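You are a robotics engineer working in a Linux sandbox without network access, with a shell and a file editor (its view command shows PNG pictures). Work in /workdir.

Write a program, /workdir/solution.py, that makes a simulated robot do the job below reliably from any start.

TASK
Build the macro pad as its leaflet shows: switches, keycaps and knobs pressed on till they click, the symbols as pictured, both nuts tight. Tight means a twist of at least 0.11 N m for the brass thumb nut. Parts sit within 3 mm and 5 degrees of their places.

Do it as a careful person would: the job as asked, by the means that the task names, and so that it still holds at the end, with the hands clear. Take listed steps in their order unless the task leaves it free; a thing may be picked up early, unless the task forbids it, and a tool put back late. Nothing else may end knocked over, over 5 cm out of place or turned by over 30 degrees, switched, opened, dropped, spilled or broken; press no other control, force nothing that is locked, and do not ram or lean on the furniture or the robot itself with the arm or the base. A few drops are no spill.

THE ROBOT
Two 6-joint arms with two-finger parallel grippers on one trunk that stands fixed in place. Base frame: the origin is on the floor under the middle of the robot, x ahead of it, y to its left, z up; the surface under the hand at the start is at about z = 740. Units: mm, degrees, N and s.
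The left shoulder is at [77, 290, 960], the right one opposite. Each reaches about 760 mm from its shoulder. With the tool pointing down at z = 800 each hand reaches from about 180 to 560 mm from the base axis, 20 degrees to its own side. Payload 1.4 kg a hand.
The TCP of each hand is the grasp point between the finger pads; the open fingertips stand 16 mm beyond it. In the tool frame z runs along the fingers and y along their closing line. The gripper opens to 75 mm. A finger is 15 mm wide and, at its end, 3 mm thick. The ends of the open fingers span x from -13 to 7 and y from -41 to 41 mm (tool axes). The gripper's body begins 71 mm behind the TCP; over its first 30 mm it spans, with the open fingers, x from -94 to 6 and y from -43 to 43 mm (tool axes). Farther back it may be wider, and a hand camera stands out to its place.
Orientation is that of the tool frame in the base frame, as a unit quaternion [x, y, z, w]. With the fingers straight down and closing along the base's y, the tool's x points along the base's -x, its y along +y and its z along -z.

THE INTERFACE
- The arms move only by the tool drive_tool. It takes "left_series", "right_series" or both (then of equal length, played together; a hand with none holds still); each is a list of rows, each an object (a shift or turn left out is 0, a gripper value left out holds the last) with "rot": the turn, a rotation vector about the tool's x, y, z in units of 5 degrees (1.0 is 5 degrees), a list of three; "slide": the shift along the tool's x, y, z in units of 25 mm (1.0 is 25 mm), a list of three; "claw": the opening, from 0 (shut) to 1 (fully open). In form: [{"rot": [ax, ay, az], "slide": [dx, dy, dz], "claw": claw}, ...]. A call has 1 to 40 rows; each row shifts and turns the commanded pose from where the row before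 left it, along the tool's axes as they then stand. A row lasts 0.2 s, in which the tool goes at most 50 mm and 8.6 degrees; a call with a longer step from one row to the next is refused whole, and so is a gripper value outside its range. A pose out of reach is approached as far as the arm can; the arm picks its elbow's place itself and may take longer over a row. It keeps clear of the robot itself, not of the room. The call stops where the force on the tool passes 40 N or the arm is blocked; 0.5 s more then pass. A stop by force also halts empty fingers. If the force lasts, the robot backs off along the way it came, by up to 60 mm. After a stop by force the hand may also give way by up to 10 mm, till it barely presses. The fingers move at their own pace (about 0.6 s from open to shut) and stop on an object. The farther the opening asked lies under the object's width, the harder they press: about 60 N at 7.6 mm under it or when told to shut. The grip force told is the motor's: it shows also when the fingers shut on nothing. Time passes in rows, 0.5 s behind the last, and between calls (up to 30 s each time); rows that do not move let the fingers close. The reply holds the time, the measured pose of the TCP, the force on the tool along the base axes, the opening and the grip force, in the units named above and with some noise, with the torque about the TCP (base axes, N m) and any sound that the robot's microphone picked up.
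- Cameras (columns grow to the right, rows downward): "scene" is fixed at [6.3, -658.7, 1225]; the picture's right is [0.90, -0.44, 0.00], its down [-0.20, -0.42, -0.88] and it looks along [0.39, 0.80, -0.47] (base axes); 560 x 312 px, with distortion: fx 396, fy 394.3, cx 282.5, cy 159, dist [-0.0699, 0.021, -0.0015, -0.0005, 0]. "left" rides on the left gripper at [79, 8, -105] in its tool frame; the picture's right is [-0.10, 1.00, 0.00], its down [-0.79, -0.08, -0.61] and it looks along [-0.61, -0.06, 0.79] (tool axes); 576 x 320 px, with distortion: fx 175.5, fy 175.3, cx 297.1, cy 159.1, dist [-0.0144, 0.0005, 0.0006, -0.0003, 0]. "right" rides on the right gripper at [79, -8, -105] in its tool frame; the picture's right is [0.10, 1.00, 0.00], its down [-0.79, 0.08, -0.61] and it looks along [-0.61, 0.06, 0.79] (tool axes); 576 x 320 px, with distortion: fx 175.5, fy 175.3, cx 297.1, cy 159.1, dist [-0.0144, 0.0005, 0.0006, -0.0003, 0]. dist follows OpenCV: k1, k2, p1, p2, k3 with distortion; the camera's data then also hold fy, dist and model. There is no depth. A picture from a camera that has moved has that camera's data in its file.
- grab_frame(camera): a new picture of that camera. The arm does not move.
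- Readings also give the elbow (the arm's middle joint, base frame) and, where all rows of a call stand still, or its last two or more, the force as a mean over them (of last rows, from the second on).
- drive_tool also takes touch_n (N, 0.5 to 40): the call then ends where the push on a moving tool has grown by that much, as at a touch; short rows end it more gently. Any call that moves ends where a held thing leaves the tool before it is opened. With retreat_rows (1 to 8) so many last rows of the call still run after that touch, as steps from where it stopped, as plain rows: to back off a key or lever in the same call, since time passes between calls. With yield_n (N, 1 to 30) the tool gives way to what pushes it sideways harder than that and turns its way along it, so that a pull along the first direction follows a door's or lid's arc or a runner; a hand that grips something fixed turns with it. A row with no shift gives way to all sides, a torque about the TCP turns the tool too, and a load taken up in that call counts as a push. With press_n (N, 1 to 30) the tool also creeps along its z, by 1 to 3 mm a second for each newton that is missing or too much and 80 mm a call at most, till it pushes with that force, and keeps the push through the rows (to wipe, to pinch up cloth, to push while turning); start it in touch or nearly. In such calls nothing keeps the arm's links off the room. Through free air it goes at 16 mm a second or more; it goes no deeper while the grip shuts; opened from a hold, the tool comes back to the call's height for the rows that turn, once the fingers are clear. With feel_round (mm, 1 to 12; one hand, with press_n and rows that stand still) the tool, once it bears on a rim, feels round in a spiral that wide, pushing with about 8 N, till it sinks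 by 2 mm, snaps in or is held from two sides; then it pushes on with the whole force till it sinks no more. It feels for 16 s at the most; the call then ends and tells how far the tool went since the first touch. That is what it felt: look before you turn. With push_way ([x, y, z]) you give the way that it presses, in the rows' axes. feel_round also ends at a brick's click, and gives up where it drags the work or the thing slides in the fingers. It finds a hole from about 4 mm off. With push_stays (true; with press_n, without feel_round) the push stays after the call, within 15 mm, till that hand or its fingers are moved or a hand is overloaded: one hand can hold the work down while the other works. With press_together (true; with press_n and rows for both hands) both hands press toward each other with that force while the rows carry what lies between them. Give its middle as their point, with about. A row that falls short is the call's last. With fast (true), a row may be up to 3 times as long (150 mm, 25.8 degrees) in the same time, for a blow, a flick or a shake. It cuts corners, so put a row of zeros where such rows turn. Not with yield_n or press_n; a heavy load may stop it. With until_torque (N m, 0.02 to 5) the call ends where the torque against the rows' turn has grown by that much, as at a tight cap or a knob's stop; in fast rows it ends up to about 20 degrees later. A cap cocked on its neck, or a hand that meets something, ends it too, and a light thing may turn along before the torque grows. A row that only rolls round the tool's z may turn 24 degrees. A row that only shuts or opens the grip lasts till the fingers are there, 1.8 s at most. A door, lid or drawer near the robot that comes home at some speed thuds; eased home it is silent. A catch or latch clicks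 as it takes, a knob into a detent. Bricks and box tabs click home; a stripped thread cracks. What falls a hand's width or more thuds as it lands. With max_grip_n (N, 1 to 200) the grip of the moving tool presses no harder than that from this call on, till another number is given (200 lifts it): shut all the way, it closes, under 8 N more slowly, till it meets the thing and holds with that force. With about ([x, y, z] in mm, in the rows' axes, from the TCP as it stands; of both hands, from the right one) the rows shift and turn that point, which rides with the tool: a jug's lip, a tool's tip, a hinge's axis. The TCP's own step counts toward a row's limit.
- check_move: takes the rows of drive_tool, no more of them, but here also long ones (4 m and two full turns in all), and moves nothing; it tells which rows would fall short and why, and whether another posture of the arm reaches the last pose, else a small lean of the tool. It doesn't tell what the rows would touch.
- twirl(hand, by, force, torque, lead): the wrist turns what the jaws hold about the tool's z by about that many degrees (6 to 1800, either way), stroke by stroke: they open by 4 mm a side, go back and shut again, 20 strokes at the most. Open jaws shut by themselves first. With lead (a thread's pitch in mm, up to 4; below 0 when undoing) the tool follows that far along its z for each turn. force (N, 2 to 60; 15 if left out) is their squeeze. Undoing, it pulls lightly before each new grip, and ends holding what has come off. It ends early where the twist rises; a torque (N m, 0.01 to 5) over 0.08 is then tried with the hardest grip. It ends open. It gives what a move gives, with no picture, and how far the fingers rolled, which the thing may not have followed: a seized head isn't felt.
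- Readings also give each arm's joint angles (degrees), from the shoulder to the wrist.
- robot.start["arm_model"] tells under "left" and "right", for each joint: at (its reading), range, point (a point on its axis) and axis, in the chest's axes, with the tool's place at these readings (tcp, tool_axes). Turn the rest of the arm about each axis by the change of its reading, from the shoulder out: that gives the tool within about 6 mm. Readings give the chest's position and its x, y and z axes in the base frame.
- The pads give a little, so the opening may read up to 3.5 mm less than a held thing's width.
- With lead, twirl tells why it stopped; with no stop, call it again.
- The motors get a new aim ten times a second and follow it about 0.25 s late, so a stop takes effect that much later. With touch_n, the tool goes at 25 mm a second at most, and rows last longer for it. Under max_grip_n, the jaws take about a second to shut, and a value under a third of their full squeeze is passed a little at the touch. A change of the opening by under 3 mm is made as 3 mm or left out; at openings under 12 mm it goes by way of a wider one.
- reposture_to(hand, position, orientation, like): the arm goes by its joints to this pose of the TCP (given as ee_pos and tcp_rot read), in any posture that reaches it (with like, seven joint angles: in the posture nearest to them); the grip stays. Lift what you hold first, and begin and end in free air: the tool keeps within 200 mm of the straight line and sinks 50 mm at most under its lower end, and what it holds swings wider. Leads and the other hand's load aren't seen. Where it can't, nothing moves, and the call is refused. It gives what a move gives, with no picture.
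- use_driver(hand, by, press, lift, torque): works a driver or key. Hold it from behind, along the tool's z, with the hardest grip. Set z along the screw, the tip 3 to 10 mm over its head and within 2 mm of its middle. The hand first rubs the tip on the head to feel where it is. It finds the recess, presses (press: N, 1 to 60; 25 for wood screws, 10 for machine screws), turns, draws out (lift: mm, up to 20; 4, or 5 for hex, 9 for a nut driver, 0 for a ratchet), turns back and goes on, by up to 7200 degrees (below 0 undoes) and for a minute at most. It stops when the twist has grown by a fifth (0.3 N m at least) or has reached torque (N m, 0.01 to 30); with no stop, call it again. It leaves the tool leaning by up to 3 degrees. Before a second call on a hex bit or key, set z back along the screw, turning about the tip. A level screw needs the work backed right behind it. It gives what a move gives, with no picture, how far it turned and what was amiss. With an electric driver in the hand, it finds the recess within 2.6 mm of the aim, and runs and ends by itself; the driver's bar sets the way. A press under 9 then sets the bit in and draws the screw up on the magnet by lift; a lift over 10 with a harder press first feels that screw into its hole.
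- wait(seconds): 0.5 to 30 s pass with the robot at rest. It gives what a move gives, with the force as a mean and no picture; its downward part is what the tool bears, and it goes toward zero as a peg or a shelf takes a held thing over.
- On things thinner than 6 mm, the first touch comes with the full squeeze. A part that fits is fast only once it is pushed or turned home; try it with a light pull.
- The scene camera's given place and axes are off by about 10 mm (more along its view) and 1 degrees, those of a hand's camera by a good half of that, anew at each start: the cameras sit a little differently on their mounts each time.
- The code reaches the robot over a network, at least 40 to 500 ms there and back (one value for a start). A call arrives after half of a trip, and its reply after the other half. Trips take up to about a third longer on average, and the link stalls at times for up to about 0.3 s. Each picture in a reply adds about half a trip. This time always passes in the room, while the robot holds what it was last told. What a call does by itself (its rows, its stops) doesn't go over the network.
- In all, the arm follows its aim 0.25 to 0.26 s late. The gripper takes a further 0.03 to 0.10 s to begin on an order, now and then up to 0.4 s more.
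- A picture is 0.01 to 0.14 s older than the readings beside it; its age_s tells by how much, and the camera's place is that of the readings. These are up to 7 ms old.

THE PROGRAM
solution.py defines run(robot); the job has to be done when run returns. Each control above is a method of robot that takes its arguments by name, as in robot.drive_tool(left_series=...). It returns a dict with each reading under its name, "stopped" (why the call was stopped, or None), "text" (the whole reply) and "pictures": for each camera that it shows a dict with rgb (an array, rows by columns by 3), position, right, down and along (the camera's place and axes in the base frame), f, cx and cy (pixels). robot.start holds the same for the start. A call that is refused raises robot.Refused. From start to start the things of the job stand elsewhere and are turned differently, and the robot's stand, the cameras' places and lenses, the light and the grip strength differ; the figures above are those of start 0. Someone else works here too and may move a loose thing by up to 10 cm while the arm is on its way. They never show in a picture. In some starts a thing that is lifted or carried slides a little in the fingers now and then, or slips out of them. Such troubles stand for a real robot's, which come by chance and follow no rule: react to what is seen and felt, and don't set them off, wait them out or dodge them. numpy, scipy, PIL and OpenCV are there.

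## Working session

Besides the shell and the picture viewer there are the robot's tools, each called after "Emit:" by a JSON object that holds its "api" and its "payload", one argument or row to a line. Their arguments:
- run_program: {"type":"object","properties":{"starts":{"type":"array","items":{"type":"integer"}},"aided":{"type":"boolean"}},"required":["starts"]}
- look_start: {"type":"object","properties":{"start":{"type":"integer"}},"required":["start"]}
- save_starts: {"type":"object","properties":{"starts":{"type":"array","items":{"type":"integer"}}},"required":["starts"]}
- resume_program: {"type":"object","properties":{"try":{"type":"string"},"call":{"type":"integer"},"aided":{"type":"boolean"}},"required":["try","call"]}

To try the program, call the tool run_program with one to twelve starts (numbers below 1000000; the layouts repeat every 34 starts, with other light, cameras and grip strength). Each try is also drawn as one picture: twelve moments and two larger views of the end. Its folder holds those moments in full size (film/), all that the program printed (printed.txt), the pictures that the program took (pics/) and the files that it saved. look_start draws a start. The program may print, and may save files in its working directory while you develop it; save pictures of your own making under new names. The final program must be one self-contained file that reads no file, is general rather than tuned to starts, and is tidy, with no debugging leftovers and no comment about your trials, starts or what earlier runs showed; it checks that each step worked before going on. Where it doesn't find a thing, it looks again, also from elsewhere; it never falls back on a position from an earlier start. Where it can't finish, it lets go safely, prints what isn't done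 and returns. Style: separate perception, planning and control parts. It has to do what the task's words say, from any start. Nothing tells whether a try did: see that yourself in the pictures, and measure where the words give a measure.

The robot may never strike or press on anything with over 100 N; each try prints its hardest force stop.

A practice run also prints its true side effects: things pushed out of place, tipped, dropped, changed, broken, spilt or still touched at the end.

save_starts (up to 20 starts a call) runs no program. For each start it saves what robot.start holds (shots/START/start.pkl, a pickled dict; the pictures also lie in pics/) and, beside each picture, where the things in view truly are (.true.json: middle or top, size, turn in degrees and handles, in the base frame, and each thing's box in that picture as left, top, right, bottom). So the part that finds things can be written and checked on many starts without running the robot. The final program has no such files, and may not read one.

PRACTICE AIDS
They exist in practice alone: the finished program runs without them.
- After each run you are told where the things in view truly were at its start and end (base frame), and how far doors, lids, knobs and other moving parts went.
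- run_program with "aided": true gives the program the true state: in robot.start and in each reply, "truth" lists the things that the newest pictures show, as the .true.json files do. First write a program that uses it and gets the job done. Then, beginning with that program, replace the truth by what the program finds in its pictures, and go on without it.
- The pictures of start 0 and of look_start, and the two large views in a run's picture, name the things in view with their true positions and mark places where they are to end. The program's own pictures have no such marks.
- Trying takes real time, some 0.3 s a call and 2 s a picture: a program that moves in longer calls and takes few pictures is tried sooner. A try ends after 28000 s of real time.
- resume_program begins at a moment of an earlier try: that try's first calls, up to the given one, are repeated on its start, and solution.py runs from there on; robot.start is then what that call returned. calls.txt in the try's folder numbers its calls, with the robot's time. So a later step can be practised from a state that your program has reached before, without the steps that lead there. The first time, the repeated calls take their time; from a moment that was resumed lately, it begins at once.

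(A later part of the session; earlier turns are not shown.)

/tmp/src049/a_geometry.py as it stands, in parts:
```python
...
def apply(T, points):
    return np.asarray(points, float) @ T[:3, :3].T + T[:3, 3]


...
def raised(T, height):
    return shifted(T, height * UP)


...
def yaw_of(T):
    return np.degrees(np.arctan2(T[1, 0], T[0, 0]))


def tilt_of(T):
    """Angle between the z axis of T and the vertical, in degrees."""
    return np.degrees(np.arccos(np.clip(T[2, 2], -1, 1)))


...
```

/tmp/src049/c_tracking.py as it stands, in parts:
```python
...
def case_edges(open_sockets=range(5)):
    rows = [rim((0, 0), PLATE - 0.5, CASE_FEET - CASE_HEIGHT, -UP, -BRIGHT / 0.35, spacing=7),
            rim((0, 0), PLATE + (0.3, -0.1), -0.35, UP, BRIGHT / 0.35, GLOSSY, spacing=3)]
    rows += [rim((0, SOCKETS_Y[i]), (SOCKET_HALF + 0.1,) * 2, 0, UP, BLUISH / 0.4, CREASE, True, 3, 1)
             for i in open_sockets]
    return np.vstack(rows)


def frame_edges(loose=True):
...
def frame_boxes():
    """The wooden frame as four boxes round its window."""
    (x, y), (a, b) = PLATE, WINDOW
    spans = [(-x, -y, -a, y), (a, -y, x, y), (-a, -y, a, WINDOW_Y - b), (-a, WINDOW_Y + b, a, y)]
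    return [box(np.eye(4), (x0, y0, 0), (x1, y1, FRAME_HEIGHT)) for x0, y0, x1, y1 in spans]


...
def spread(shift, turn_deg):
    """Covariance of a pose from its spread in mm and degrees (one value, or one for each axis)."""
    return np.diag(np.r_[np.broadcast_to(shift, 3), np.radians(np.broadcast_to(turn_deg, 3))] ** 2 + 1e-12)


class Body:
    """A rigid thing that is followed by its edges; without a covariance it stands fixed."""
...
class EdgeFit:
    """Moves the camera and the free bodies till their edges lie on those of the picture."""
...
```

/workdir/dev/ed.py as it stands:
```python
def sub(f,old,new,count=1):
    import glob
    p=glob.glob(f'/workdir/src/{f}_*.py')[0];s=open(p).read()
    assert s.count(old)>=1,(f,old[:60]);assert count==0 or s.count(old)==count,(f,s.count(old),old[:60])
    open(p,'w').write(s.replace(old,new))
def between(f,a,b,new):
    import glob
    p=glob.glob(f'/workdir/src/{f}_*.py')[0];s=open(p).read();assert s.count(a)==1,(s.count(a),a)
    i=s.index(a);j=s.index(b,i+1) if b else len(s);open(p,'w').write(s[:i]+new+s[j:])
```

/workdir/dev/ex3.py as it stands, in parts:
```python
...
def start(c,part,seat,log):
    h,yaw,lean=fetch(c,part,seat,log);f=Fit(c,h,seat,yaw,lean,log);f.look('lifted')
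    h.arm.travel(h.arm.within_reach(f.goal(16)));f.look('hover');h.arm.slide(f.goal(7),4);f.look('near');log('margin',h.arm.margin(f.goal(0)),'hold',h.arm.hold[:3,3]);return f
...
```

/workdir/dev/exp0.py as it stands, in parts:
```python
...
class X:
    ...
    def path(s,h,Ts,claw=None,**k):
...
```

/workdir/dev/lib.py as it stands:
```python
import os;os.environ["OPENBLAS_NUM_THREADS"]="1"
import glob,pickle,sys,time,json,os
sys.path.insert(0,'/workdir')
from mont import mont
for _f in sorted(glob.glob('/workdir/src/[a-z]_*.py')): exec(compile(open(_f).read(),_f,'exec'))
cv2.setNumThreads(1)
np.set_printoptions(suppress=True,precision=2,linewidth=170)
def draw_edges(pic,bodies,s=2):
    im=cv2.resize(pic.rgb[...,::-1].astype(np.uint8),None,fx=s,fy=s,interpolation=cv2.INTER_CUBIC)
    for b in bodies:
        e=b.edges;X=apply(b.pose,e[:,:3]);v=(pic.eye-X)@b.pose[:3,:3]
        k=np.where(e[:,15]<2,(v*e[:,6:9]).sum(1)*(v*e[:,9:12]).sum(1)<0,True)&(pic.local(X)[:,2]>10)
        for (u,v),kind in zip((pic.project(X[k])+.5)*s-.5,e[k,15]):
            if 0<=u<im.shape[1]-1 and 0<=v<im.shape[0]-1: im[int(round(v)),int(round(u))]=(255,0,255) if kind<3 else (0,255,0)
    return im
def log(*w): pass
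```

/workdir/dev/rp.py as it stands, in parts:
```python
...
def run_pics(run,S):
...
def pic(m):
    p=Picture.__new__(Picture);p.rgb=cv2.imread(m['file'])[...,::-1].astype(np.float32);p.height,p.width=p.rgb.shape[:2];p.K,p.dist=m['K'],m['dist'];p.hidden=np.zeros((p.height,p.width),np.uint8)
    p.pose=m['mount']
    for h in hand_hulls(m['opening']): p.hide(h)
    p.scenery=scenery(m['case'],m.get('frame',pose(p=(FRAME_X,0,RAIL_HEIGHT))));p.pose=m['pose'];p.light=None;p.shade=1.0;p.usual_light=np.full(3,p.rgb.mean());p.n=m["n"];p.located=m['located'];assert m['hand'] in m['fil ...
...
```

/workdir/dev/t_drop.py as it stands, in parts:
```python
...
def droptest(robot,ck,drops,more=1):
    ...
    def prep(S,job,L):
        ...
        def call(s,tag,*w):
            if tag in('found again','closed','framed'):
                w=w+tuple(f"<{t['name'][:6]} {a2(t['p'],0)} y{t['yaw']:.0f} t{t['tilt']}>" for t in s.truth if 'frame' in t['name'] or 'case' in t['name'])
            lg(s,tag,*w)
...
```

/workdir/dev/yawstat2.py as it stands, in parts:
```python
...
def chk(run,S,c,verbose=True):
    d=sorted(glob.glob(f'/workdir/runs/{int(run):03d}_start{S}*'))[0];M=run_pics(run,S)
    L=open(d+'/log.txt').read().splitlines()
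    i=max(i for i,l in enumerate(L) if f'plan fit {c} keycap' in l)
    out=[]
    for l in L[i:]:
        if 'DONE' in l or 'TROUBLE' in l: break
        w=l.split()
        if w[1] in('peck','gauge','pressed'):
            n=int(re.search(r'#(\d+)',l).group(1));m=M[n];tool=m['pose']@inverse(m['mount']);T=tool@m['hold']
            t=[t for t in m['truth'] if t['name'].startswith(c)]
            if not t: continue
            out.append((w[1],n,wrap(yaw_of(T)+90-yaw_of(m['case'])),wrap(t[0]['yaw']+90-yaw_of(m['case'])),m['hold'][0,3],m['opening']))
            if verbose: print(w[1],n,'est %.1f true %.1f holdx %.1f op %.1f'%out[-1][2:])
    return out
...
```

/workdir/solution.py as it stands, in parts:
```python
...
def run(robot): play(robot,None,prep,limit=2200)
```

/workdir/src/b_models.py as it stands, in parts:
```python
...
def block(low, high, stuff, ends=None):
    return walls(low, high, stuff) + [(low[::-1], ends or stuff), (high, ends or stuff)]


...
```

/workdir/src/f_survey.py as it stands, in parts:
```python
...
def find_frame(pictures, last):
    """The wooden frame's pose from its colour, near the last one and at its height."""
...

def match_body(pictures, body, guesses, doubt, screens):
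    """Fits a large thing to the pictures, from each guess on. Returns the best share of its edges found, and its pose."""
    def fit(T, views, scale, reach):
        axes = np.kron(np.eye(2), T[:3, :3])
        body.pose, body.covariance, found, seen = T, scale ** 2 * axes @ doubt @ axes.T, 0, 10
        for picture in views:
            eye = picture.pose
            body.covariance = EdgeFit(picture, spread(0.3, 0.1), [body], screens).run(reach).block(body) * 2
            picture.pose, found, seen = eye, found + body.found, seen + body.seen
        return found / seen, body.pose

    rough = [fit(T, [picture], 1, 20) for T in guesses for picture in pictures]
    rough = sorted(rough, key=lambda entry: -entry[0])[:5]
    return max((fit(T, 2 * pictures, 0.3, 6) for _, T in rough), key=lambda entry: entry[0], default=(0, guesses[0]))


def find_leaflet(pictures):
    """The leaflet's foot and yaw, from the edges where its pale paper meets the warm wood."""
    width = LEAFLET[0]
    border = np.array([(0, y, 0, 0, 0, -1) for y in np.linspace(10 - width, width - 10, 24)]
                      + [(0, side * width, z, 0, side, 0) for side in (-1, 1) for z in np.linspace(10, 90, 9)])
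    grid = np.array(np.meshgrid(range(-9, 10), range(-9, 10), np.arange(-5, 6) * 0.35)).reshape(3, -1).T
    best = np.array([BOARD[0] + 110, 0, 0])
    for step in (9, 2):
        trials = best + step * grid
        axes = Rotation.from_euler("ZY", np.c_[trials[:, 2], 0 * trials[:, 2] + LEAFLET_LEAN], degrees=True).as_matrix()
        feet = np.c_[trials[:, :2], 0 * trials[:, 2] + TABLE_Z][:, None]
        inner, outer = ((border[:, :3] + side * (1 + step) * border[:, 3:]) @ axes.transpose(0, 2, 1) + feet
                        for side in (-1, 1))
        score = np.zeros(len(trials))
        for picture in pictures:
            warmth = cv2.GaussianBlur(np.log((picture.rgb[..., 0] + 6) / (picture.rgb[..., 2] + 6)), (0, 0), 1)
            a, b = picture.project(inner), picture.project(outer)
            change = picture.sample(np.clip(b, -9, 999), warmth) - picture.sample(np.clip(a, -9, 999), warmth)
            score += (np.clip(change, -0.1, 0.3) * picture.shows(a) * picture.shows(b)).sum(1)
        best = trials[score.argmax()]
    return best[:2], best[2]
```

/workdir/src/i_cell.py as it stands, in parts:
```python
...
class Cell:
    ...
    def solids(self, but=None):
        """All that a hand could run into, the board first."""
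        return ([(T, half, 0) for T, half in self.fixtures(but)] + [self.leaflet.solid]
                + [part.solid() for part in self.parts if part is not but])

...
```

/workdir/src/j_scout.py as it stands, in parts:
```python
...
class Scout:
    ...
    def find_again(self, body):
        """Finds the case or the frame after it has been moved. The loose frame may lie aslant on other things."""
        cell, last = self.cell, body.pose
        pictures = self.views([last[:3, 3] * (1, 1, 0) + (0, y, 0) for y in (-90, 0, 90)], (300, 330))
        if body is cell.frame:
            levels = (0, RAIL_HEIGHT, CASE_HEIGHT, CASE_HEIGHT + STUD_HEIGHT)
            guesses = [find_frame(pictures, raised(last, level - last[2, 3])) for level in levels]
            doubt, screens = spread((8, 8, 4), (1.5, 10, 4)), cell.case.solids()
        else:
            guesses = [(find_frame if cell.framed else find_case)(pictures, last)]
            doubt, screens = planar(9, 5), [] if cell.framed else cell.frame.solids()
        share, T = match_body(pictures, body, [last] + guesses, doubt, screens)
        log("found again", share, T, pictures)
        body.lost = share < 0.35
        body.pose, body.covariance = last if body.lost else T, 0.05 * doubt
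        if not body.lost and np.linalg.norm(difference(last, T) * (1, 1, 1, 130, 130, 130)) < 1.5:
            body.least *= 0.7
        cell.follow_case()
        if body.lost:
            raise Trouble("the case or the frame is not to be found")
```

```bash
cd /workdir; cat src/b_models.py; cat dev/dbg.py dev/ed.py dev/t1.py dev/rp.py
```

```text
# =============================================================================
# What the things look like (mm). The world frame lies in the middle of the
# board's top: x toward the leaflet, y along the board to the left, z up.
# =============================================================================
TABLE_Z = -12.0
BOARD = np.array([120.0, 300.0])          # half sizes
MAT = np.array([114.0, 294.0])
PADS = [(75, 275), (75, 225), (75, 175), (10, 250), (10, 200)]
PAD_HALF, PAD_HEIGHT = 7.0, 3.5
RAILS_Y, RAIL = (-85.0, 85.0), np.array([28.0, 7.0])
FRAME_X, CASE_X = -60.0, 55.0             # where the kit's board carries them
LEAFLET, LEAFLET_LEAN = (210.0, 297.0), 26.0   # half its width and its height; degrees from the vertical

# The case's frame lies in the middle of its top, the wooden frame's in the middle of its underside.
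PLATE = np.array([28.0, 133.0])
CASE_HEIGHT, CASE_FEET, FRAME_HEIGHT, RAIL_HEIGHT = 20.0, 1.5, 6.0, 10.0
SOCKETS_Y = 44.0 + 19.05 * np.array([2, 1, 0, -1, -2])
SOCKET_HALF = 7.2
SHAFTS_Y, SHAFT_HEIGHT = (-35.0, -75.0), 16.0
FRAME_HOME = pose(p=(FRAME_X, 0, RAIL_HEIGHT))
STUDS_Y, STUD_HEIGHT = (118.0, -118.0), 14.0
WINDOW_Y, WINDOW = 44.0, np.array([10.0, 48.1])

# A finger in the tool frame: its flat front, then (z, x of its back edge, thickness) from the tip upward.
FINGER_FRONT, FINGER_TIP, WIDEST = 7.0, 16.0, 75.0
FINGER = np.array([(16, -4, 2.85), (-12, -25, 7.7), (-47.6, -45, 21.9), (-62, -52, 25)])
PALM = np.array([(-94, -47, -135), (8, 47, -62)], float)
SLIDEWAY = np.array([(-91, -63, -141), (3, 63, -101)], float)
CAMERA = np.array([(62, -26, -128), (98, 26, -92)], float)
WRIST = np.array([(-35, -35, -230), (35, 35, -135)], float)
PLINTH = (162.0, 872.0)                   # the front and the top of what the arms stand on, in the base frame
SHOULDER_ROOM = 88.0                      # how near the camera may come to its own arm's shoulder


def ground(points):
    """The height of the table, the board or one of its pads under these points."""
    xy = np.asarray(points, float)[..., :2]
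    on_pad = (np.abs(xy[..., None, :] - PADS).max(-1) < PAD_HALF).any(-1)
    return np.where((np.abs(xy) < BOARD).all(-1), on_pad * PAD_HEIGHT, TABLE_Z)


def material(colour, brightness, tint, gloss=0.0, mirror=0.0):
    """Mean and inverse covariance of a face's colour, as a multiple of the mat's. A mirror may show the wood."""
    colour, wood = np.array(colour, float), mirror * np.array([0.3, -0.1, -0.45])
    varies = brightness ** 2 * np.outer(colour, colour) + np.outer(wood, wood) + gloss ** 2 + tint ** 2 * np.eye(3)
    return colour, np.linalg.inv(varies)


MATERIALS = {
    "ground": material((1, 1, 1), 3, 3),
    "black": material((0.35, 0.33, 0.33), 0.4, 0.05),
    "hole": material((0.25, 0.2, 0.15), 0.5, 0.12),
    "milky": material((1.5, 1.35, 1.25), 0.35, 0.08),
    "stem": material((1.1, 0.35, 0.3), 0.35, 0.1, 0.1),
    "knurl": material((0.8, 0.48, 0.14), 0.8, 0.1, 0.1),
    "brass": material((1.3, 0.9, 0.3), 1.4, 0.15, 0.9),
    "steel wall": material((0.75, 0.75, 0.7), 0.6, 0.1, mirror=1.0),
    "steel rim": material((1.4, 1.3, 1.2), 0.7, 0.15, mirror=0.5),
    "steel": material((1.0, 0.93, 0.87), 1.1, 0.1, mirror=0.4),
    "bore": material((0.6, 0.56, 0.53), 1.0, 0.1, mirror=0.2),
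    "ink": material((0.4, 0.35, 0.25), 0.5, 0.15),
    "paint": material((1.8, 1.7, 1.6), 0.3, 0.15),
    "white": material((1.6, 1.45, 1.35), 0.35, 0.08),
    "green": material((0.45, 0.95, 0.5), 0.35, 0.08, 0.1),
    "red": material((1.4, 0.35, 0.3), 0.35, 0.08, 0.1),
    "blue": material((0.35, 0.6, 1.1), 0.35, 0.08, 0.1),
    "yellow": material((1.7, 1.2, 0.25), 0.35, 0.1, 0.1),
}


# The middling colour of each kind of part against the mat's (see `shades`), and how much it varies.
LOOKS = {
    "switch": ((0.15, -0.07, -0.1), (0.09, 0.04, 0.3)),
    "nut": ((0.29, -0.91, -0.78), (0.05, 0.12, 0.2)),
    "knob": ((0.05, -0.03, 0.0), (0.03, 0.04, 0.3)),
    "white keycap": ((0.06, -0.08, 0.25), (0.03, 0.035, 0.17)),
    "green keycap": ((-0.57, -0.43, -0.36), (0.11, 0.07, 0.25)),
    "red keycap": ((0.99, -0.13, -0.49), (0.16, 0.06, 0.25)),
    "blue keycap": ((-0.34, 0.43, -0.42), (0.1, 0.08, 0.25)),
    "yellow keycap": ((0.23, -1.08, -0.25), (0.05, 0.12, 0.15)),
}


def square(half, z):
    return np.array([(half, -half, z), (half, half, z), (-half, half, z), (-half, -half, z)], float)


def circle(radius, z, count=16):
    angles = np.linspace(0, 2 * np.pi, count, endpoint=False)
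    radius *= 1 + 3.3 / count ** 2
    return np.c_[radius * np.cos(angles), radius * np.sin(angles), np.full(count, z)]


def walls(low, high, stuff):
    """The faces between two rings, as (corners, material)."""
    return [(np.array([low[i - 1], low[i], high[i], high[i - 1]]), stuff) for i in range(len(low))]


def block(low, high, stuff, ends=None):
    return walls(low, high, stuff) + [(low[::-1], ends or stuff), (high, ends or stuff)]


def sectors(ring, stuff, count=4):
    """A round, shiny top in pieces, as it is seldom lit evenly."""
    closed, step = np.vstack([ring, ring[:1]]), len(ring) // count
    return [(np.vstack([ring.mean(0), closed[i:i + step + 1]]), stuff) for i in range(0, len(ring), step)]


def bar(left, right, half_left, half_right):
    """A piece of a symbol that is symmetric about the x axis."""
    return [(left, -half_left), (right, -half_right), (right, half_right), (left, half_left)]


class Kind:
    """A kind of small part: blocks stacked along z, the origin in the middle. `period` is the turn about z
    that leaves it as it was (0: any) and `tilts` are the ways in which it may lie."""
    LABELS = 255                          # those that no face takes are left for what lies round the part

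    def __init__(self, name, family, count, height, width, period, tilts, faces):
        self.name, self.family, self.count, self.period, self.tilts = name, family, count, period, tilts
        self.height, self.width = height, width
        self.rests = [tilt for tilt in tilts if tilt % 180 == 0 or tilt > 60]
        faces = [(points - height / 2 * UP, stuff) for points, stuff in faces]
        self.points = np.vstack([points for points, _ in faces])
        ends = np.cumsum([len(points) for points, _ in faces])
        self.spans = [slice(a, b) for a, b in zip(np.r_[0, ends], ends)]
        self.middles = np.array([points.mean(0) for points, _ in faces])
        self.normals = unit([np.cross(np.roll(points, 1, 0), points).sum(0) for points, _ in faces])
        stuffs = ["ground"] + [stuff for _, stuff in faces]
        self.labels = [stuffs.index(stuff) if stuff in ("ink", "paint") else i for i, stuff in enumerate(stuffs)][1:]
        stuffs += ["ground"] * (self.LABELS - len(stuffs))
        self.colours, self.firmness = (np.array([MATERIALS[stuff][i] for stuff in stuffs]) for i in (0, 1))

    def depth(self, R):
        """How far the lowest point lies under the middle."""
        return -(self.points @ R[2]).min()

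    def attitudes(self):
        for tilt in self.tilts:
            upright = tilt % 180 == 0
            period = min(self.period, 90 if tilt else 360) if upright else 360
            for yaw in np.arange(0, period or 1, 15 if upright else 20):
                yield rot_z(yaw) @ rot_x(tilt)


def keycap(colour, stuff, *symbol):
    faces = block(square(8.9, 0.3), square(6.85, 12.7), colour) + [(square(2.4, 0)[::-1], "hole")]
    faces += [(np.c_[piece, np.full(len(piece), 12.8)], stuff) for piece in symbol]
    return Kind(f"{colour} keycap", "keycap", 1, 12.7, 18.0, 360, (0, 180, 100, 48), faces)


SWITCH = Kind("switch", "switch", 5, 16.0, 15.4, 90, (0, 80, 105, 35),
              block(square(6.1, 0), square(7.25, 7.6), "black") + block(square(7.25, 7.6), square(5.55, 12.7), "milky")
              + [(square(3.4, 12.8), "stem")] + block(square(1.7, 12.8), square(1.7, 15.2), "stem"))
NUT = Kind("nut", "nut", 2, 14.0, 17.0, 0, (0, 180, 90, 45),
           block(circle(6, 0, 12), circle(6, 4, 12), "knurl", "brass")
           + block(circle(8.45, 4), circle(8.45, 14), "knurl", "brass")[:-1] + sectors(circle(8.45, 14), "brass")
           + [(circle(2.5, 14.1, 8), "hole"), (circle(2.5, -0.1, 8)[::-1], "hole")])
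KNOB = Kind("knob", "knob", 2, 17.0, 21.5, 0, (0, 180, 88, 45),
            walls(circle(10.8, 0), circle(10.6, 16.1), "steel wall")
            + walls(circle(10.6, 16.1), circle(9.7, 17), "steel rim")
            + sectors(circle(9.7, 17), "steel") + sectors(circle(10.8, 0)[::-1], "steel")
            + sectors(circle(4.1, -0.1, 12)[::-1], "bore"))
# From left to right on the finished pad; each symbol stands upright when its x points to the right.
KEYCAPS = [keycap("white", "ink", bar(-3.4, -2.1, 3.2, 3.2), bar(-1.9, 3.3, 0, 3.2)),
           keycap("green", "paint", bar(-2.5, 4.3, 3.9, 0)),
           keycap("red", "paint", bar(-4.8, -2.6, 1.4, 1.4), bar(-2.6, 0.1, 1.4, 3.7), bar(1.1, 4.9, 0.75, 0.75)),
           keycap("blue", "paint", bar(-4.6, 1.5, 2.5, 2.5), bar(1.2, 4.7, 0, 2.5)),
           keycap("yellow", "ink", [(-2.6, -3.6), (2.6, -3.6), (2.6, 0.2), (-2.6, 0.2)],
                  [(-4.1, 0.1), (4.1, 0.1), (0, 4.2)])]
KINDS = [SWITCH, NUT, KNOB] + KEYCAPS
import lib,traceback
from lib import *
class Counter:
    def __init__(s,robot,n=0): s.r=robot;s.n=n;s.start=robot.start;s.Refused=robot.Refused;s.limit=10**9;s.end=time.time()+4200
    def __getattr__(s,k):
        if k.startswith('__'): raise AttributeError(k)
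        def f(**a):
            s.n+=1
            if s.n>s.limit or time.time()>s.end: s.limit=10**9;s.end+=300;raise TimeoutError('limit')
            return getattr(s.r,k)(**a)
        return f
def notes(r): return [l for l in r['text'].split('\n') if l and not l.startswith(('left_','right_','chest','truth','clock')) and 'joints allow' not in l]
def a2(x,d=1): return '['+' '.join(f'{v:.{d}f}' for v in np.ravel(x))+']'
class Log:
    def __init__(s,robot,job,origin):
        s.robot,s.job,s.origin=robot,job,origin;s.F=open('log.txt','a');s.truth=[];s.P=open('pics.pk','ab');s.t0=time.time();s.last=None;s.clock=0
        snap=Cell.snap
        def snap2(c,arm):
            p=snap(c,arm);p.n=robot.n;p.truth=s.truth;p.meta=dict(n=robot.n,hand=arm.hand,opening=arm.opening,hold=arm.hold if arm.held else None,mount=arm.model.mount,K=p.K,dist=p.dist);s.flush();s.last=p;return p
        Cell.snap=snap2
        play0=Arm.play;s.M=open('moves.pk','ab')
        def play2(a,aims,opening=None,**o):
            q0,a0=a.q,a.aim;r=play0(a,aims,opening,**o)
            pickle.dump(dict(n=robot.n,hand=a.hand,q0=q0,a0=a0,aims=np.array(aims)[-12:],q=a.q,stopped=r,by=sys._getframe(1).f_code.co_name,held=a.held is not None,band=a.band(a.q),force=a.force,z=a.tool[2,3]),s.M);s.M.flush();return r
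        Arm.play=play2
    def flush(s):
        p=s.last
        if p is not None: pickle.dump(dict(p.meta,pose=p.pose,truth=p.truth,case=s.job.cell.case.pose,frame=s.job.cell.frame.pose,located=getattr(p,'located',None)),s.P);s.P.flush();s.last=None
    def near(s,xyz,names=('switch','nut','keycap','knob','frame')):
        L=[t for t in s.truth if any(k in t['name'] for k in names)]
        if not L: return ''
        t=min(L,key=lambda t:np.linalg.norm(t['p']-xyz))
        return f"<{t['name'].replace('key switch','sw').replace('brass thumb ','').replace('encoder ','').replace(' keycap','')} {a2(t['p'],0)} y{t['yaw']:.0f} t{t['tilt']}>" if np.linalg.norm(t['p']-xyz)<30 else '<->'
    def fmt(s,x):
        if isinstance(x,(bool,np.bool_)): return str(int(x))
        if isinstance(x,(float,np.floating)): return f'{x:.2f}' if abs(x)<10 else f'{x:.1f}' if abs(x)<100 else f'{x:.0f}'
        if isinstance(x,np.ndarray):
            if x.shape==(4,4): return f'{a2(x[:3,3])}y{yaw_of(x):.0f}t{tilt_of(x):.0f}'
            if x.shape==(6,): return a2(x[:3])+a2(np.degrees(x[3:]) if np.abs(x[3:]).max()<.3 else x[3:])
            return a2(x,2 if np.abs(x).max(initial=0)<.5 else 1)
        if isinstance(x,Picture): return f'#{x.n}'+('' if getattr(x,'located',1) else '!')
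        if isinstance(x,Part): return f'{x.kind.name} {s.fmt(x.pose)}'
        if isinstance(x,Grip): return f'({x.arm.hand} y{x.yaw:.0f} l{x.lean:.0f} o{x.opening:.0f} sq{int(x.square)} c{x.cost:.1f})'
        if isinstance(x,(list,tuple)): return '('+' '.join(s.fmt(v) for v in x)+')'
        return str(x)
    def __call__(s,tag,*w):
        more=''
        if tag=='reply':
            s.clock=w[1]['clock'];w=notes(w[1])
            if not w: return
        elif tag=='frame':
            s.truth=[dict(t,p=np.array(t['centre'])-s.origin) for t in w[1].get('truth',[])] if s.origin is not None else [];return
        elif tag=='read': w[0].force,w[0].torque=w[1:];return
        elif tag=='locate':
            w[0].located=w[1];w=w[1:]
            if w[0] and all(f>=.45*n or n<40 for f,n in w[1]) and np.abs(w[2][:3]).max()<2.5: return
        elif tag=='spots': w=[(round(a,1),b[:2].astype(int).tolist()) for a,b in w[0]][:24]
        elif tag in('inspect','hover'): more=s.near(w[4][:3,3])
        elif tag in('peck','pressed','gauge','top','seen','stroke','closed','put','framed','deeper'):
            a=[a for a in s.job.cell.arms if not a.parked][0];more=s.near(apply(a.tool,(1.5,0,13 if tag!='seen' else 30)))+' case'+a2(s.job.cell.case.pose[:2,3])+f'{yaw_of(s.job.cell.case.pose):.1f}'
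        elif tag=='DONE': more=f'clock {s.clock:.0f} real {time.time()-s.t0:.0f} cpu {time.process_time():.0f}'
        print(s.robot.n,tag,*[s.fmt(x) for x in w],more,flush=True,file=s.F)
def attach(job,robot):
    for o in [job,job.cell]+job.cell.arms: o.robot=robot
def play(robot,select=None,prepare=None,resume=None,go_on=True,limit=2600):
    S=int(os.getcwd().split('start')[-1].split('_')[0]) if 'start' in os.getcwd() else -1
    if resume:
        n,job,steps,origin=pickle.load(open(resume,'rb'));robot=Counter(robot,n);attach(job,robot)
    else:
        robot=Counter(robot);job=Job(robot);steps=job.steps();fr=[t for t in robot.start.get('truth',[]) if 'frame' in t['name']]
        origin=np.array(fr[0]['centre'])+[60,0,-13] if fr else None
    robot.limit=limit;L=lib.log=Log(robot,job,origin);L('origin',origin);failed=[]
    if select: steps=select(S,steps,job)
    if prepare: prepare(S,job,L)
    while steps and robot.n<limit:
        attach(job,None);P,job.scout.pictures=job.scout.pictures,[]
        pickle.dump((robot.n,job,steps,origin),open(f'{robot.n:04d}.ck','wb'));attach(job,robot);job.scout.pictures=P
        name,step=steps.pop(0)
        try: ok=job.persist(step)
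        except Exception as e:
            print(repr(e));L('CRASH',''.join(traceback.format_exc().splitlines(True)[-12:]));failed.append(name);break
        L('DONE' if ok else 'FAILED',name)
        if not ok:
            failed.append(name)
            if not go_on or len(failed)>1: break
    job.persist(job.withdraw);L.flush();print('failed',failed,'left',len(steps),'calls',robot.n)
def flip_all(job):
    job.refresh();P=[p for p in job.cell.loose() if not p.upright]
    if not P: return True
    job.move_one_of(P);return False
def sub(f,old,new,count=1):
    import glob
    p=glob.glob(f'/workdir/src/{f}_*.py')[0];s=open(p).read()
    assert s.count(old)>=1,(f,old[:60]);assert count==0 or s.count(old)==count,(f,s.count(old),old[:60])
    open(p,'w').write(s.replace(old,new))
def between(f,a,b,new):
    import glob
    p=glob.glob(f'/workdir/src/{f}_*.py')[0];s=open(p).read();assert s.count(a)==1,(s.count(a),a)
    i=s.index(a);j=s.index(b,i+1) if b else len(s);open(p,'w').write(s[:i]+new+s[j:])
from rp import *
M=run_pics(54,314);P=[pic(M[n]) for n in (470,472,474)]
case=Body(case_edges(),M[470]['case'],None,[box(np.eye(4), (*-PLATE, -CASE_HEIGHT), (*PLATE, 0))])
for p in P: print(p.eye)
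ims=[]
for T in (pose(rot_z(1),(34.6,19.3,0)),pose(rot_z(1)@rot_x(-2),(31.4,-.7,24.8))):
    for p in P:
        b=Body(frame_edges(),T,spread(2,1.5),frame_boxes());e=p.pose
        EdgeFit(p,spread(.3,.1),[b],case.solids()).run(6);p.pose=e;print(b.found,b.seen,b.pose[:3,3])
        ims.append(draw_edges(p,[b],1)[::-1,::-1].copy())
mont([ims[i] for i in (0,3,1,4,2,5)],'/workdir/v/a.png',2,1)
from lib import *
def run_pics(run,S):
    d=sorted(glob.glob(f'/workdir/runs/{int(run):03d}_start{S}*'))[0];M=[]
    with open(d+'/pics.pk','rb') as f:
        while 1:
            try: M.append(pickle.load(f))
            except EOFError: break
    F=sorted([f for f in glob.glob(d+'/pics/*.png') if not os.path.basename(f).startswith('000_')],key=lambda f:int(os.path.basename(f).split('_')[0]))
    F=F[len(F)-len(M):] if len(F)>=len(M) else F
    return {m['n']:dict(m,file=f) for m,f in zip(M,F)}
def pic(m):
    p=Picture.__new__(Picture);p.rgb=cv2.imread(m['file'])[...,::-1].astype(np.float32);p.height,p.width=p.rgb.shape[:2];p.K,p.dist=m['K'],m['dist'];p.hidden=np.zeros((p.height,p.width),np.uint8)
    p.pose=m['mount']
    for h in hand_hulls(m['opening']): p.hide(h)
    p.scenery=scenery(m['case'],m.get('frame',pose(p=(FRAME_X,0,RAIL_HEIGHT))));p.pose=m['pose'];p.light=None;p.shade=1.0;p.usual_light=np.full(3,p.rgb.mean());p.n=m["n"];p.located=m['located'];assert m['hand'] in m['file'];return p
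def crop(p,P,mm=17,size=150,label=''):
    uv=p.project(P);r=mm*p.K[0,0]/p.local(P)[2]
    u,v=np.meshgrid(np.linspace(-r,r,size)+uv[0],np.linspace(-r,r,size)+uv[1])
    im=cv2.remap(p.rgb.astype(np.uint8),u.astype(np.float32),v.astype(np.float32),cv2.INTER_CUBIC)[::-1,::-1,::-1].copy()
    im=np.clip(im*min(2.5,110/np.median(p.rgb)),0,255).astype(np.uint8)
    cv2.putText(im,label or str(p.n),(2,10),0,0.35,(255,0,255),1);return im
def tip(m): return apply(m['pose']@inverse(m['mount']),(1.5,0,13))
if __name__=='__main__':
    # rp.py run start mode n...   mode: f (full, edges) | t (tip crop) | x,y,z (crop at a point)
    a=sys.argv;M=run_pics(a[1],a[2]);ims=[]
    N=[]
    for w in a[4:]: N+=[n for n in M if int(w.split('-')[0])<=n<=int(w.split('-')[-1])]
    for n in N:
        m=M[n];p=pic(m)
        if a[3]=='f':
            im=draw_edges(p,[Body(case_edges(),m['case']),Body(board_edges())],1)[::-1,::-1].copy();cv2.putText(im,str(n),(2,12),0,.45,(255,0,255),1);ims.append(im)
        elif a[3][0]=='t': ims.append(crop(p,tip(m),float(a[3][1:] or 30),200))
        else:
            v=list(map(float,a[3].split(',')));ims.append(crop(p,np.array(v[:3]),(v+[25])[3],200))
    mont(ims,'/workdir/v/a.png',2 if a[3]=='f' else min(6,len(ims)),1)
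def moves(d):
    M=[]
    with open(d+'/moves.pk','rb') as f:
        while 1:
            try: M.append(pickle.load(f))
            except EOFError: break
    return M
```

```bash
cd /workdir/dev; export OMP_NUM_THREADS=1 OPENBLAS_NUM_THREADS=1; cp -r ../src /tmp/src054
python - <<'E'
from ed import *
between('f','def match_body(','def find_leaflet(','''def match_body(pictures, body, guesses, doubt, screens):
    """Fits a large thing to the pictures, from each guess on. Returns the pose that most edges speak for, and the
    share of its edges that were found."""
    def fit(T, views, scale, reach):
        axes = np.kron(np.eye(2), T[:3, :3])
        body.pose, body.covariance, found, seen = T, scale ** 2 * axes @ doubt @ axes.T, 0, 10
        for picture in views:
            eye = picture.pose
            body.covariance = EdgeFit(picture, spread(0.3, 0.1), [body], screens).run(reach).block(body) * 2
            picture.pose, found, seen = eye, found + body.found, seen + body.seen
        return found - 0.4 * (seen - found), body.pose, found / seen

    rough = sorted((fit(T, [picture], 1, 20) for T in guesses for picture in pictures), key=lambda entry: -entry[0])
    fine = [fit(T, 2 * pictures, 0.3, 6) for _, T, _ in rough[:6]]
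    return max(fine, key=lambda entry: entry[0], default=(0, guesses[0], 0))[1:]


''')
sub('j','share, T = match_body(','T, share = match_body(')
E
cat > t4.py <<'E'
from rp import *
import re
def test(run,S):
    d=sorted(glob.glob(f'/workdir/runs/{int(run):03d}_start{S}*'))[0]
    M=run_pics(run,S)
    for l in open(d+'/log.txt'):
        if 'found again' in l:
            N=[int(x) for x in re.findall(r'#(\d+)',l)]
            if not N or N[0] not in M: continue
            P=[pic(M[n]) for n in N];m=M[N[0]];last=m['frame']
            case=Body(case_edges(),m['case'],None,[box(np.eye(4), (*-PLATE, -CASE_HEIGHT), (*PLATE, 0))])
            body=Body(frame_edges(),last,None,frame_boxes())
            levels = (0, RAIL_HEIGHT, CASE_HEIGHT, CASE_HEIGHT + STUD_HEIGHT)
            guesses = [find_frame(P, raised(last, level - last[2, 3])) for level in levels]
            T,share=match_body(P,body,[last]+guesses,spread((8, 8, 4), (1.5, 10, 4)),case.solids())
            tr=[t for n in N for t in M[n]['truth'] if 'frame' in t['name']]
            print(run,S,l.strip()[:70],'->',np.round(share,2),apply(T,(0,0,3)).round(1),round(yaw_of(T)),round(tilt_of(T)),'truth',tr and (tr[0]['p'].round(1),tr[0]['yaw'],tr[0]['tilt']))
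for d in sorted(glob.glob('/workdir/runs/05[0-24]_start*')):
    b=os.path.basename(d);
    try: test(b[:3],re.findall(r'start(\d+)',b)[0])
    except Exception as e: print(b,repr(e))
E
time python t4.py
```

```text
050 300 469 found again 0.85 [-30.3 -3.7 15.8]y-0t11 (#465 #467 #469) <wooden  -> 0.85 [-30.8  -3.7  18.8] 0 11 truth (array([-31.,  -4.,  19.]), -90.0, 11)
050 300 487 found again 0.83 [-9.0 2.3 19.4]y-1t43 (#483 #485 #487) <wooden [- -> 0.83 [-11.1   2.4  21.6] -1 43 truth (array([-12.,   3.,  22.]), -91.0, 44)
050 300 514 found again 0.83 [-59.8 -2.0 9.7]y0t1 (#510 #512 #514) <wooden [-6 -> 0.82 [-59.9  -2.   12.8] 0 1 truth (array([-61.,  -2.,  13.]), -90.0, 0)
050 300 536 found again 0.86 [17.6 -1.4 28.3]y0t4 (#532 #534 #536) <wooden [17 -> 0.86 [17.4 -1.5 31.4] 0 4 truth (array([17., -1., 31.]), -90.0, 4)
050 300 559 found again 0.81 [-97.6 19.4 8.3]y10t6 (#555 #557 #559) <wooden [- -> 0.81 [-97.9  19.4  11.3] 10 6 truth (array([-99.,  19.,  11.]), -80.0, 7)
051 301 412 found again 0.88 [-23.8 4.9 7.3]y-0t14 (#408 #410 #412) <wooden [- -> 0.88 [-23.1   4.9  10.2] 0 14 truth (array([-23.,   5.,  10.]), -90.0, 15)
051 301 432 found again 0.83 [-60.3 -1.0 10.2]y0t1 (#428 #430 #432) <wooden [- -> 0.84 [-60.3  -1.   13.2] 0 1 truth (array([-61.,  -1.,  13.]), -90.0, 0)
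051 301 452 found again 0.93 [14.9 6.5 13.5]y0t28 (#448 #450 #452) <wooden [13 -> 0.93 [13.4  6.5 16.2] 0 29 truth (array([13.,  6., 16.]), -90.0, 29)
051 301 475 found again 0.90 [-57.4 -1.0 9.6]y0t1 (#471 #473 #475) <wooden [-5 -> 0.9 [-57.3  -1.   12.6] 0 1 truth (array([-58.,  -1.,  13.]), -90.0, 0)
051 301 497 found again 0.89 [14.9 -13.3 13.7]y0t29 (#493 #495 #497) <wooden [ -> 0.89 [ 13.4 -13.3  16.3] 0 29 truth (array([ 13., -14.,  16.]), -90.0, 29)
051 301 525 found again 0.82 [-60.1 1.1 9.5]y0t0 (#521 #523 #525) <wooden [-61 -> 0.82 [-60.    1.1  12.5] 0 0 truth (array([-61.,   0.,  13.]), -90.0, 0)
051 301 545 found again 0.88 [-17.1 -5.8 5.8]y-6t3 (#541 #543 #545) <wooden [- -> 0.88 [-17.1  -5.7   8.8] -6 3 truth (array([-17.,  -6.,   9.]), -96.0, 3)
051 301 563 found again 0.88 [111.5 12.3 3.8]y-3t27 (#559 #561 #563) <wooden [ -> 0.88 [112.9  12.3   6.4] -3 27 truth (array([113.,  12.,   7.]), -93.0, 28)
052 301 411 found again 0.84 [-5.1 0.4 -0.3]y0t1 (#407 #409 #411) <wooden [-6  -> 0.84 [-5.1  0.4  2.7] 0 1 truth (array([-6.,  0.,  3.]), -90.0, 0)
052 301 431 found again 0.84 [-59.9 -0.7 9.9]y0t1 (#427 #429 #431) <wooden [-6 -> 0.84 [-59.9  -0.7  12.9] 0 1 truth (array([-60.,  -1.,  13.]), -90.0, 0)
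052 301 451 found again 0.80 [88.5 10.2 16.1]y0t34 (#447 #449 #451) <wooden [9 -> 0.8 [90.2 10.2 18.6] 0 34 truth (array([90.,  9., 19.]), -90.0, 35)
052 301 473 found again 0.92 [-59.6 0.3 9.7]y-1t0 (#469 #471 #473) <wooden [-6 -> 0.92 [-59.6   0.3  12.7] -1 0 truth (array([-60.,   0.,  13.]), -91.0, 0)
052 301 500 found again 0.76 [86.4 3.6 12.9]y0t35 (#496 #498 #500) <wooden [89 -> 0.75 [87.6  2.6 16.4] 0 35 truth (array([89.,  1., 19.]), -90.0, 36)
052 301 517 found again 0.83 [88.8 3.4 15.6]y2t30 (#513 #515 #517) <wooden [90 -> 0.83 [90.3  3.4 18.1] 2 30 truth (array([90.,  3., 19.]), -88.0, 30)
052 301 535 found again 0.92 [-57.9 -0.8 9.7]y-1t0 (#531 #533 #535) <wooden [- -> 0.92 [-57.9  -0.8  12.7] -1 0 truth (array([-58.,  -2.,  13.]), -91.0, 0)
052 301 555 found again 0.85 [111.1 -8.1 -0.6]y0t2 (#551 #553 #555) <wooden [1 -> 0.85 [111.   -8.2   2.4] 0 2 truth (array([111.,  -9.,   3.]), -90.0, 0)
052 301 580 found again 0.90 [-58.3 -1.1 9.8]y-0t1 (#576 #578 #580) <wooden [- -> 0.9 [-58.3  -1.1  12.8] 0 1 truth (array([-59.,  -1.,  13.]), -90.0, 0)
054 312 506 found again 0.87 [53.9 0.2 26.6]y0t2 (#502 #504 #506) -> 0.87 [54.   0.3 29.5] 0 2 truth (array([54., -1., 28.]), -90.0, 2)
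054 314 433 found again 0.91 [-60.5 -0.0 9.7]y-1t1 (#429 #431 #433) -> 0.91 [-60.4   0.   12.7] -1 1 truth (array([-61.,  -1.,  13.]), -91.0, 0)
054 314 474 found again 0.90 [34.6 19.3 -0.0]y1t0 (#470 #472 #474) -> 0.9 [31.2 -0.5 28.2] 1 3 truth (array([31., -1., 28.]), -89.0, 2)
054 314 544 found again 0.88 [31.7 -0.3 21.1]y1t1 (#540 #542 #544) -> 0.88 [31.8 -0.3 24.2] 1 1 truth (array([31., -1., 23.]), -89.0, 0)
054 314 1528 found again 0.86 [31.6 -0.2 20.1]y1t0 (#1524 #1526 #1528) -> 0.84 [31.9 -0.6 22.6] 1 1 truth (array([31., -1., 23.]), -90.0, 0)
real	1m24.595s
user	1m24.147s
sys	0m0.320s
```

```bash
cd /workdir/runs; d=$(ls -d 054_start316*); grep -n "TROUBLE\|DONE" $d/log.txt | cut -c1-150; echo; awk '/DONE switch 3/,/DONE switch 5/' $d/log.txt | grep -v "   held\|locate\|reply" | cut -c1-200 | head -120
```

```text
14:20 DONE finding the board clock 41 real 33 cpu 5
37:134 DONE finding the parts clock 453 real 682 cpu 118
61:209 DONE drawing the case nearer clock 564 real 786 cpu 123
77:246 DONE switch 1 clock 614 real 840 cpu 130
97:296 DONE switch 2 clock 680 real 923 cpu 137
114:358 TROUBLE the switch is not in its seat 
121:371 TROUBLE the switch is not in its seat 
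128:384 TROUBLE the switch is not in its seat 
133:393 TROUBLE the switch is not where it was 
138:402 TROUBLE the switch is not where it was 
143:411 TROUBLE the switch is not where it was 
148:420 TROUBLE the switch is not where it was 
164:459 DONE switch 3 clock 1010 real 1221 cpu 190
185:518 DONE switch 4 clock 1082 real 1299 cpu 195
188:543 TROUBLE the fingers do not get round the switch 
234:765 DONE switch 5 clock 1554 real 1750 cpu 273
245:786 DONE the frame clock 1578 real 1776 cpu 274
291:916 DONE nut 1 clock 1925 real 2178 cpu 285
354:1170 DONE nut 2 clock 2455 real 2723 cpu 307
386:1287 DONE the red keycap clock 2625 real 2878 cpu 319
406:1366 DONE the green keycap clock 2725 real 2973 cpu 325
415:1428 TROUBLE the fingers do not get round the white keycap 
435:1487 DONE the white keycap clock 2889 real 3108 cpu 339
457:1583 DONE the yellow keycap clock 3022 real 3213 cpu 348
467:1651 TROUBLE the fingers do not get round the blue keycap 
472:1689 TROUBLE the fingers do not get round the blue keycap 
494:1747 DONE the blue keycap clock 3255 real 3386 cpu 366
515:1801 DONE knob 1 clock 3331 real 3446 cpu 374
531:1843 DONE knob 2 clock 3391 real 3491 cpu 380

459 DONE switch 3 clock 1010 real 1221 cpu 190
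459 plan fit switch [108.1 163.4 8.0]y36t0 (left y-54 l20 o24 sq1 c0.0) 2.28 -90.0 
461 hover 582 581 582 0 [108.1 163.5 8.0]y37t0 [108.1 163.4 7.9]y37t0 #461 <sw [108 163 8] y-54 t0>
478 closed 14.4 14.5 [0.8 0.5 0.3][-0.1 -0.0 0.6] [4.4 0.0 15.9] wanted [4.7 0.0 14.9] <sw [108 163 8] y-54 t0> case[18.2 3.4]-1.3
489 gauge [-15.0 0.0] [-1.3 0.7 -0.5] 4.70 [3.4 -0.0 14.1] #489 <sw [2 31 29] y-91 t6> case[18.1 3.3]-1.2
491 gauge [-15.0 0.0] [2.3 -1.1 0.1] 5.20 [3.3 -0.0 14.2] #491 <sw [6 28 29] y-91 t6> case[18.2 3.2]-1.2
496 peck [0.00 0.00] [1.3 -0.9 -1.1] 4.80 0 #496 <sw [20 28 28] y-91 t6> case[18.2 3.2]-1.3
498 peck [0.00 0.00] [-0.3 -0.4 -3.4] 1.70 0 #498 <sw [18 28 25] y-92 t6> case[18.2 3.1]-1.3
500 pressed 0 3.84 1.21 #500 <sw [18 29 25] y-92 t6> case[18.2 3.1]-1.3
504    height 877 889 [0.2 -0.1 -4.3] [18.9 28.7 23.0]y0t0 (#504) 
504 seen -4.28 <sw [19 29 23] y-91 t0> case[18.3 4.0]-1.2
504 plan press 0.00 left -120 0.00 
512 top 16 [-1.9 0.2 0.6] <sw [19 29 23] y-90 t1> case[18.2 4.2]-1.4
514 top 16 [2.8 -3.5 -1.0] <sw [18 29 24] y-91 t1> case[18.3 4.2]-1.4
516 top 16 [0.2 -0.8 0.5] <sw [19 29 23] y-91 t0> case[18.4 4.2]-1.4
518 DONE switch 4 clock 1082 real 1299 cpu 195
518 plan fit switch [20.5 49.3 27.9]y0t0 (left y-90 l10 o25 sq1 c8.5) 9.91 -90.0 
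520 hover 333 327 211 0 [19.9 50.9 27.8]y-0t0 [20.4 56.6 29.5]y-178t25 #520 <sw [19 47 22] y-1 t0>
543 TROUBLE the fingers do not get round the switch 
550 inspect [20.2 51.1 27.8] 3 112 switch [15.7 50.3 30.8]y-179t28 (#546 #548 #550) <sw [19 47 22] y-1 t0>
560 spots (0.90 (225 317)) 
566 inspect [225.0 317.5 -5.0] 3 () () [225.0 317.5 -4.0]y0t0 (#562 #564! #566!) <->
605 spots 
620 inspect [12.2 21.0 30.9] 3 () () [12.2 21.0 27.7]y0t0 (#613 #617 #620) <sw [19 28 22] y-91 t0>
624 inspect [11.9 48.6 31.6] 3 254 knob [22.1 42.8 31.8]y-180t89 (#620 #613 #624) <sw [19 47 22] y-1 t0>
624 surplus knob [22.1 42.8 31.8]y-180t89 () 
624 inspect [36.0 47.2 27.6] 3 607 switch [35.4 47.1 28.2]y93t75 (#620 #624 #613) <sw [35 47 28] y4 t79>
624 spots 
624 plan move switch [35.4 47.1 28.2]y93t75 (left y3 l10 o25 sq1 c0.4) [-47.2 201.3 20.3]y-120t180 
626 hover 481 482 508 0 [35.3 47.2 28.2]y94t75 [36.2 47.4 27.5]y95t72 #626 <sw [35 47 28] y4 t79>
650 closed 14.4 14.5 [0.9 0.6 0.5][-0.1 -0.3 -1.4] [-0.6 0.0 11.7] wanted [1.5 -0.0 13.0] <sw [35 47 28] y4 t79> case[18.3 4.0]-1.3
659 put [-46.3 201.8 7.4]y150t84 [-0.9 -0.4 -0.2][-0.0 0.6 -0.0] <sw [-46 200 13] y42 t88> case[18.4 4.0]-1.3
667 inspect [-46.3 201.8 7.4] 3 634 switch [-46.5 201.6 7.9]y149t86 (#663 #665 #667) <sw [-47 202 8] y58 t90>
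667 spots 
667 plan move switch [-46.5 201.6 7.9]y149t86 (left y59 l-35 o25 sq1 c1.5) [-56.1 200.0 18.8]y180t135 
670 hover 307 293 305 0 [-46.5 201.6 7.9]y148t86 [-46.6 202.0 6.9]y149t83 #670 <sw [-47 202 8] y58 t90>
693 closed 14.4 14.5 [0.8 -0.0 0.6][-0.1 -0.3 -0.0] [1.1 0.0 11.7] wanted [1.5 0.0 13.0] <sw [-47 202 8] y59 t90> case[18.3 3.9]-1.3
703 put [-48.8 200.0 9.1]y90t6 [0.1 -0.0 -0.5][0.1 -0.1 0.1] <sw [-52 200 13] y-1 t10> case[18.3 3.9]-1.3
711 inspect [-48.8 200.0 9.1] 3 700 switch [-52.4 199.7 8.0]y-0t0 (#707 #709 #711) <sw [-53 199 8] y-1 t0>
711 spots 
711 plan fit switch [-52.4 199.7 8.0]y-0t0 (left y-0 l10 o25 sq1 c0.6) 4.19 0.00 
713 hover 671 667 669 0 [-52.5 199.6 8.0]y-1t0 [-52.3 199.6 7.8]y-1t0 #713 <sw [-53 199 8] y-1 t0>
730 closed 14.6 14.5 [0.1 0.3 1.0][-0.0 -0.1 0.1] [1.8 0.0 14.3] wanted [3.1 0.0 15.0] <sw [-53 199 8] y-1 t0> case[18.5 3.8]-1.3
744 gauge [-15.0 0.0] [0.2 -1.0 0.1] 4.90 [1.9 0.0 14.5] #744 <sw [4 9 28] y-1 t0> case[18.5 3.8]-1.3
746 gauge [-15.0 0.0] [-0.15 -0.19 -0.00] 4.80 [1.9 0.0 14.5] #746 <sw [3 10 28] y-1 t0> case[18.5 3.8]-1.3
751 peck [0.00 0.00] [-0.3 -0.2 -3.9] 0.80 0 #751 <sw [18 10 24] y-1 t0> case[18.4 3.8]-1.3
753 pressed 0 4.75 0.16 #753 <sw [18 10 23] y-1 t0> case[18.4 3.8]-1.3
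757    height 972 984 [-0.2 -0.1 -4.4] [18.3 9.7 23.3]y-2t0 (#757) 
757 seen -4.41 <sw [18 9 23] y-1 t0> case[18.3 3.8]-1.3
757 plan press 0.14 left -120 0.00 
763 top 16 [0.7 -1.1 0.6] <sw [18 9 23] y-1 t0> case[18.3 3.9]-1.3
765 DONE switch 5 clock 1554 real 1750 cpu 273
```

```bash
cd /workdir; sed -n 1,104p src/e_estimation.py | head -5; grep -n "class Seat" -A48 src/*.py | cut -d- -f3- ; grep -n "class Part" -A52 src/*.py | cut -d- -f3-
```

```text
# =============================================================================
# Perception: where a hand truly is
# =============================================================================
src/g_planning.py:82:class Seat:
    """A place on the case. The part's underside is at the height `mouth` as it enters and has found its way
    once it is `sunk` lower. The `forces` press it down to `home`; a nut is screwed down instead."""
    SIZES = {"switch": (0.0, 1.1, -6.0, (15,)), "keycap": (9.8, 1.0, 7.0, (14, 22)),
             "nut": (STUD_HEIGHT, 1.7, FRAME_HEIGHT, ()), "knob": (SHAFT_HEIGHT, 0.9, 6.5, (12, 20, 28))}
    YAW = -90.0

    def __init__(self, case, kind, y):
        self.case, self.kind, self.y = case, kind, y
        self.mouth, self.sunk, self.home, self.forces = self.SIZES[kind.family]

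    def at(self, height):
        return self.case.pose @ pose(rot_z(self.YAW), (0, self.y, height + self.kind.height / 2))

    def bears(self, part):
        return part.upright and np.linalg.norm((part.pose[:3, 3] - self.at(0)[:3, 3])[:2]) < 3.5


def distance(points, solid):
    """How far points lie outside a box whose upright edges are rounded."""
    T, half, radius = solid
    out = np.abs((points - T[:3, 3]) @ T[:3, :3]) - half
    for a, b, rounding in ((0, 1, radius), (0, 2, 0)):
        u, v = out[..., a] + rounding, out[..., b] + rounding
        out[..., a] = np.hypot(np.maximum(u, 0), np.maximum(v, 0)) + np.minimum(np.maximum(u, v), 0) - rounding
    return out[..., 0]


def clearance(tools, opening, solids, care=1.0):
    """The spare room between the hand and the table or these solids, for each of a stack of tool poses."""
    local, room = hand_points(opening)
    room = care * room
    points = local @ tools[:, :3, :3].transpose(0, 2, 1) + tools[:, None, :3, 3]
    least = (points[..., 2] - TABLE_Z - room).min(1)
    tops = np.array([T[:3, 3] + np.abs(T[2, :3]) @ half * UP for T, half, _ in solids]).reshape(-1, 3)
    for piece in (PALM, CAMERA):
        gaps = distance((tops - tools[:, None, :3, 3]) @ tools[:, :3, :3], (*box(np.eye(4), *piece), 0))
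        least = np.minimum(least, gaps.min(1, initial=99) - 2 - room.max())
    for solid in solids:
        T, half, _ = solid
        near = np.linalg.norm(points[..., :2] - T[:2, 3], axis=-1) < np.linalg.norm(half) + 15
        near &= points[..., 2] < T[2, 3] + np.abs(T[2, :3]) @ half + 15
        gaps = np.full(near.shape, 15.0)
        gaps[near] = distance(points[near], solid)
        least = np.minimum(least, (gaps - room).min(1))
    return least


def room_cost(room):
src/g_planning.py:50:class Part:
    """A small part, the seat that it has been put in, if any, and whether it is `fast` there. One that is `lost`
    needs a new look. The `guesses` are what it might be: (merit, kind, pose), its own kind first."""

    def __init__(self, guesses):
        (_, self.kind, self.pose), self.guesses = guesses[0], guesses
        self.seat, self.fast, self.lost, self.presses = None, False, False, 0
        self.votes = np.zeros(len(lookalikes(self.kind, self.pose)))

    @property
    def upright(self):
        return tilt_of(self.pose) < 10

    def vote(self, picture):
        """Weighs in one more picture which way the part faces. Tells whether that turned it."""
        ways = lookalikes(self.kind, self.pose)
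        if len(ways) == 1 or len(ways) != len(self.votes):
            return False
        self.votes += picture_votes(picture, self.kind, self.pose)
        best = self.votes.argmax()
        self.pose, self.votes = ways[best], np.roll(self.votes, -best)
        return best != 0

    @property
    def legible(self):
        return (self.votes[0] - self.votes[1:] > 45).all()

    def solid(self):
        half = 6.5 if self.kind is SWITCH and self.seat else self.kind.width / 2
        return self.pose, np.array([half, half, self.kind.height / 2]), 1.5 if self.kind.period else half


class Seat:
    """A place on the case. The part's underside is at the height `mouth` as it enters and has found its way
    once it is `sunk` lower. The `forces` press it down to `home`; a nut is screwed down instead."""
    SIZES = {"switch": (0.0, 1.1, -6.0, (15,)), "keycap": (9.8, 1.0, 7.0, (14, 22)),
             "nut": (STUD_HEIGHT, 1.7, FRAME_HEIGHT, ()), "knob": (SHAFT_HEIGHT, 0.9, 6.5, (12, 20, 28))}
    YAW = -90.0

    def __init__(self, case, kind, y):
        self.case, self.kind, self.y = case, kind, y
        self.mouth, self.sunk, self.home, self.forces = self.SIZES[kind.family]

    def at(self, height):
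        return self.case.pose @ pose(rot_z(self.YAW), (0, self.y, height + self.kind.height / 2))

    def bears(self, part):
        return part.upright and np.linalg.norm((part.pose[:3, 3] - self.at(0)[:3, 3])[:2]) < 3.5


def distance(points, solid):
    """How far points lie outside a box whose upright edges are rounded."""
    T, half, radius = solid
```

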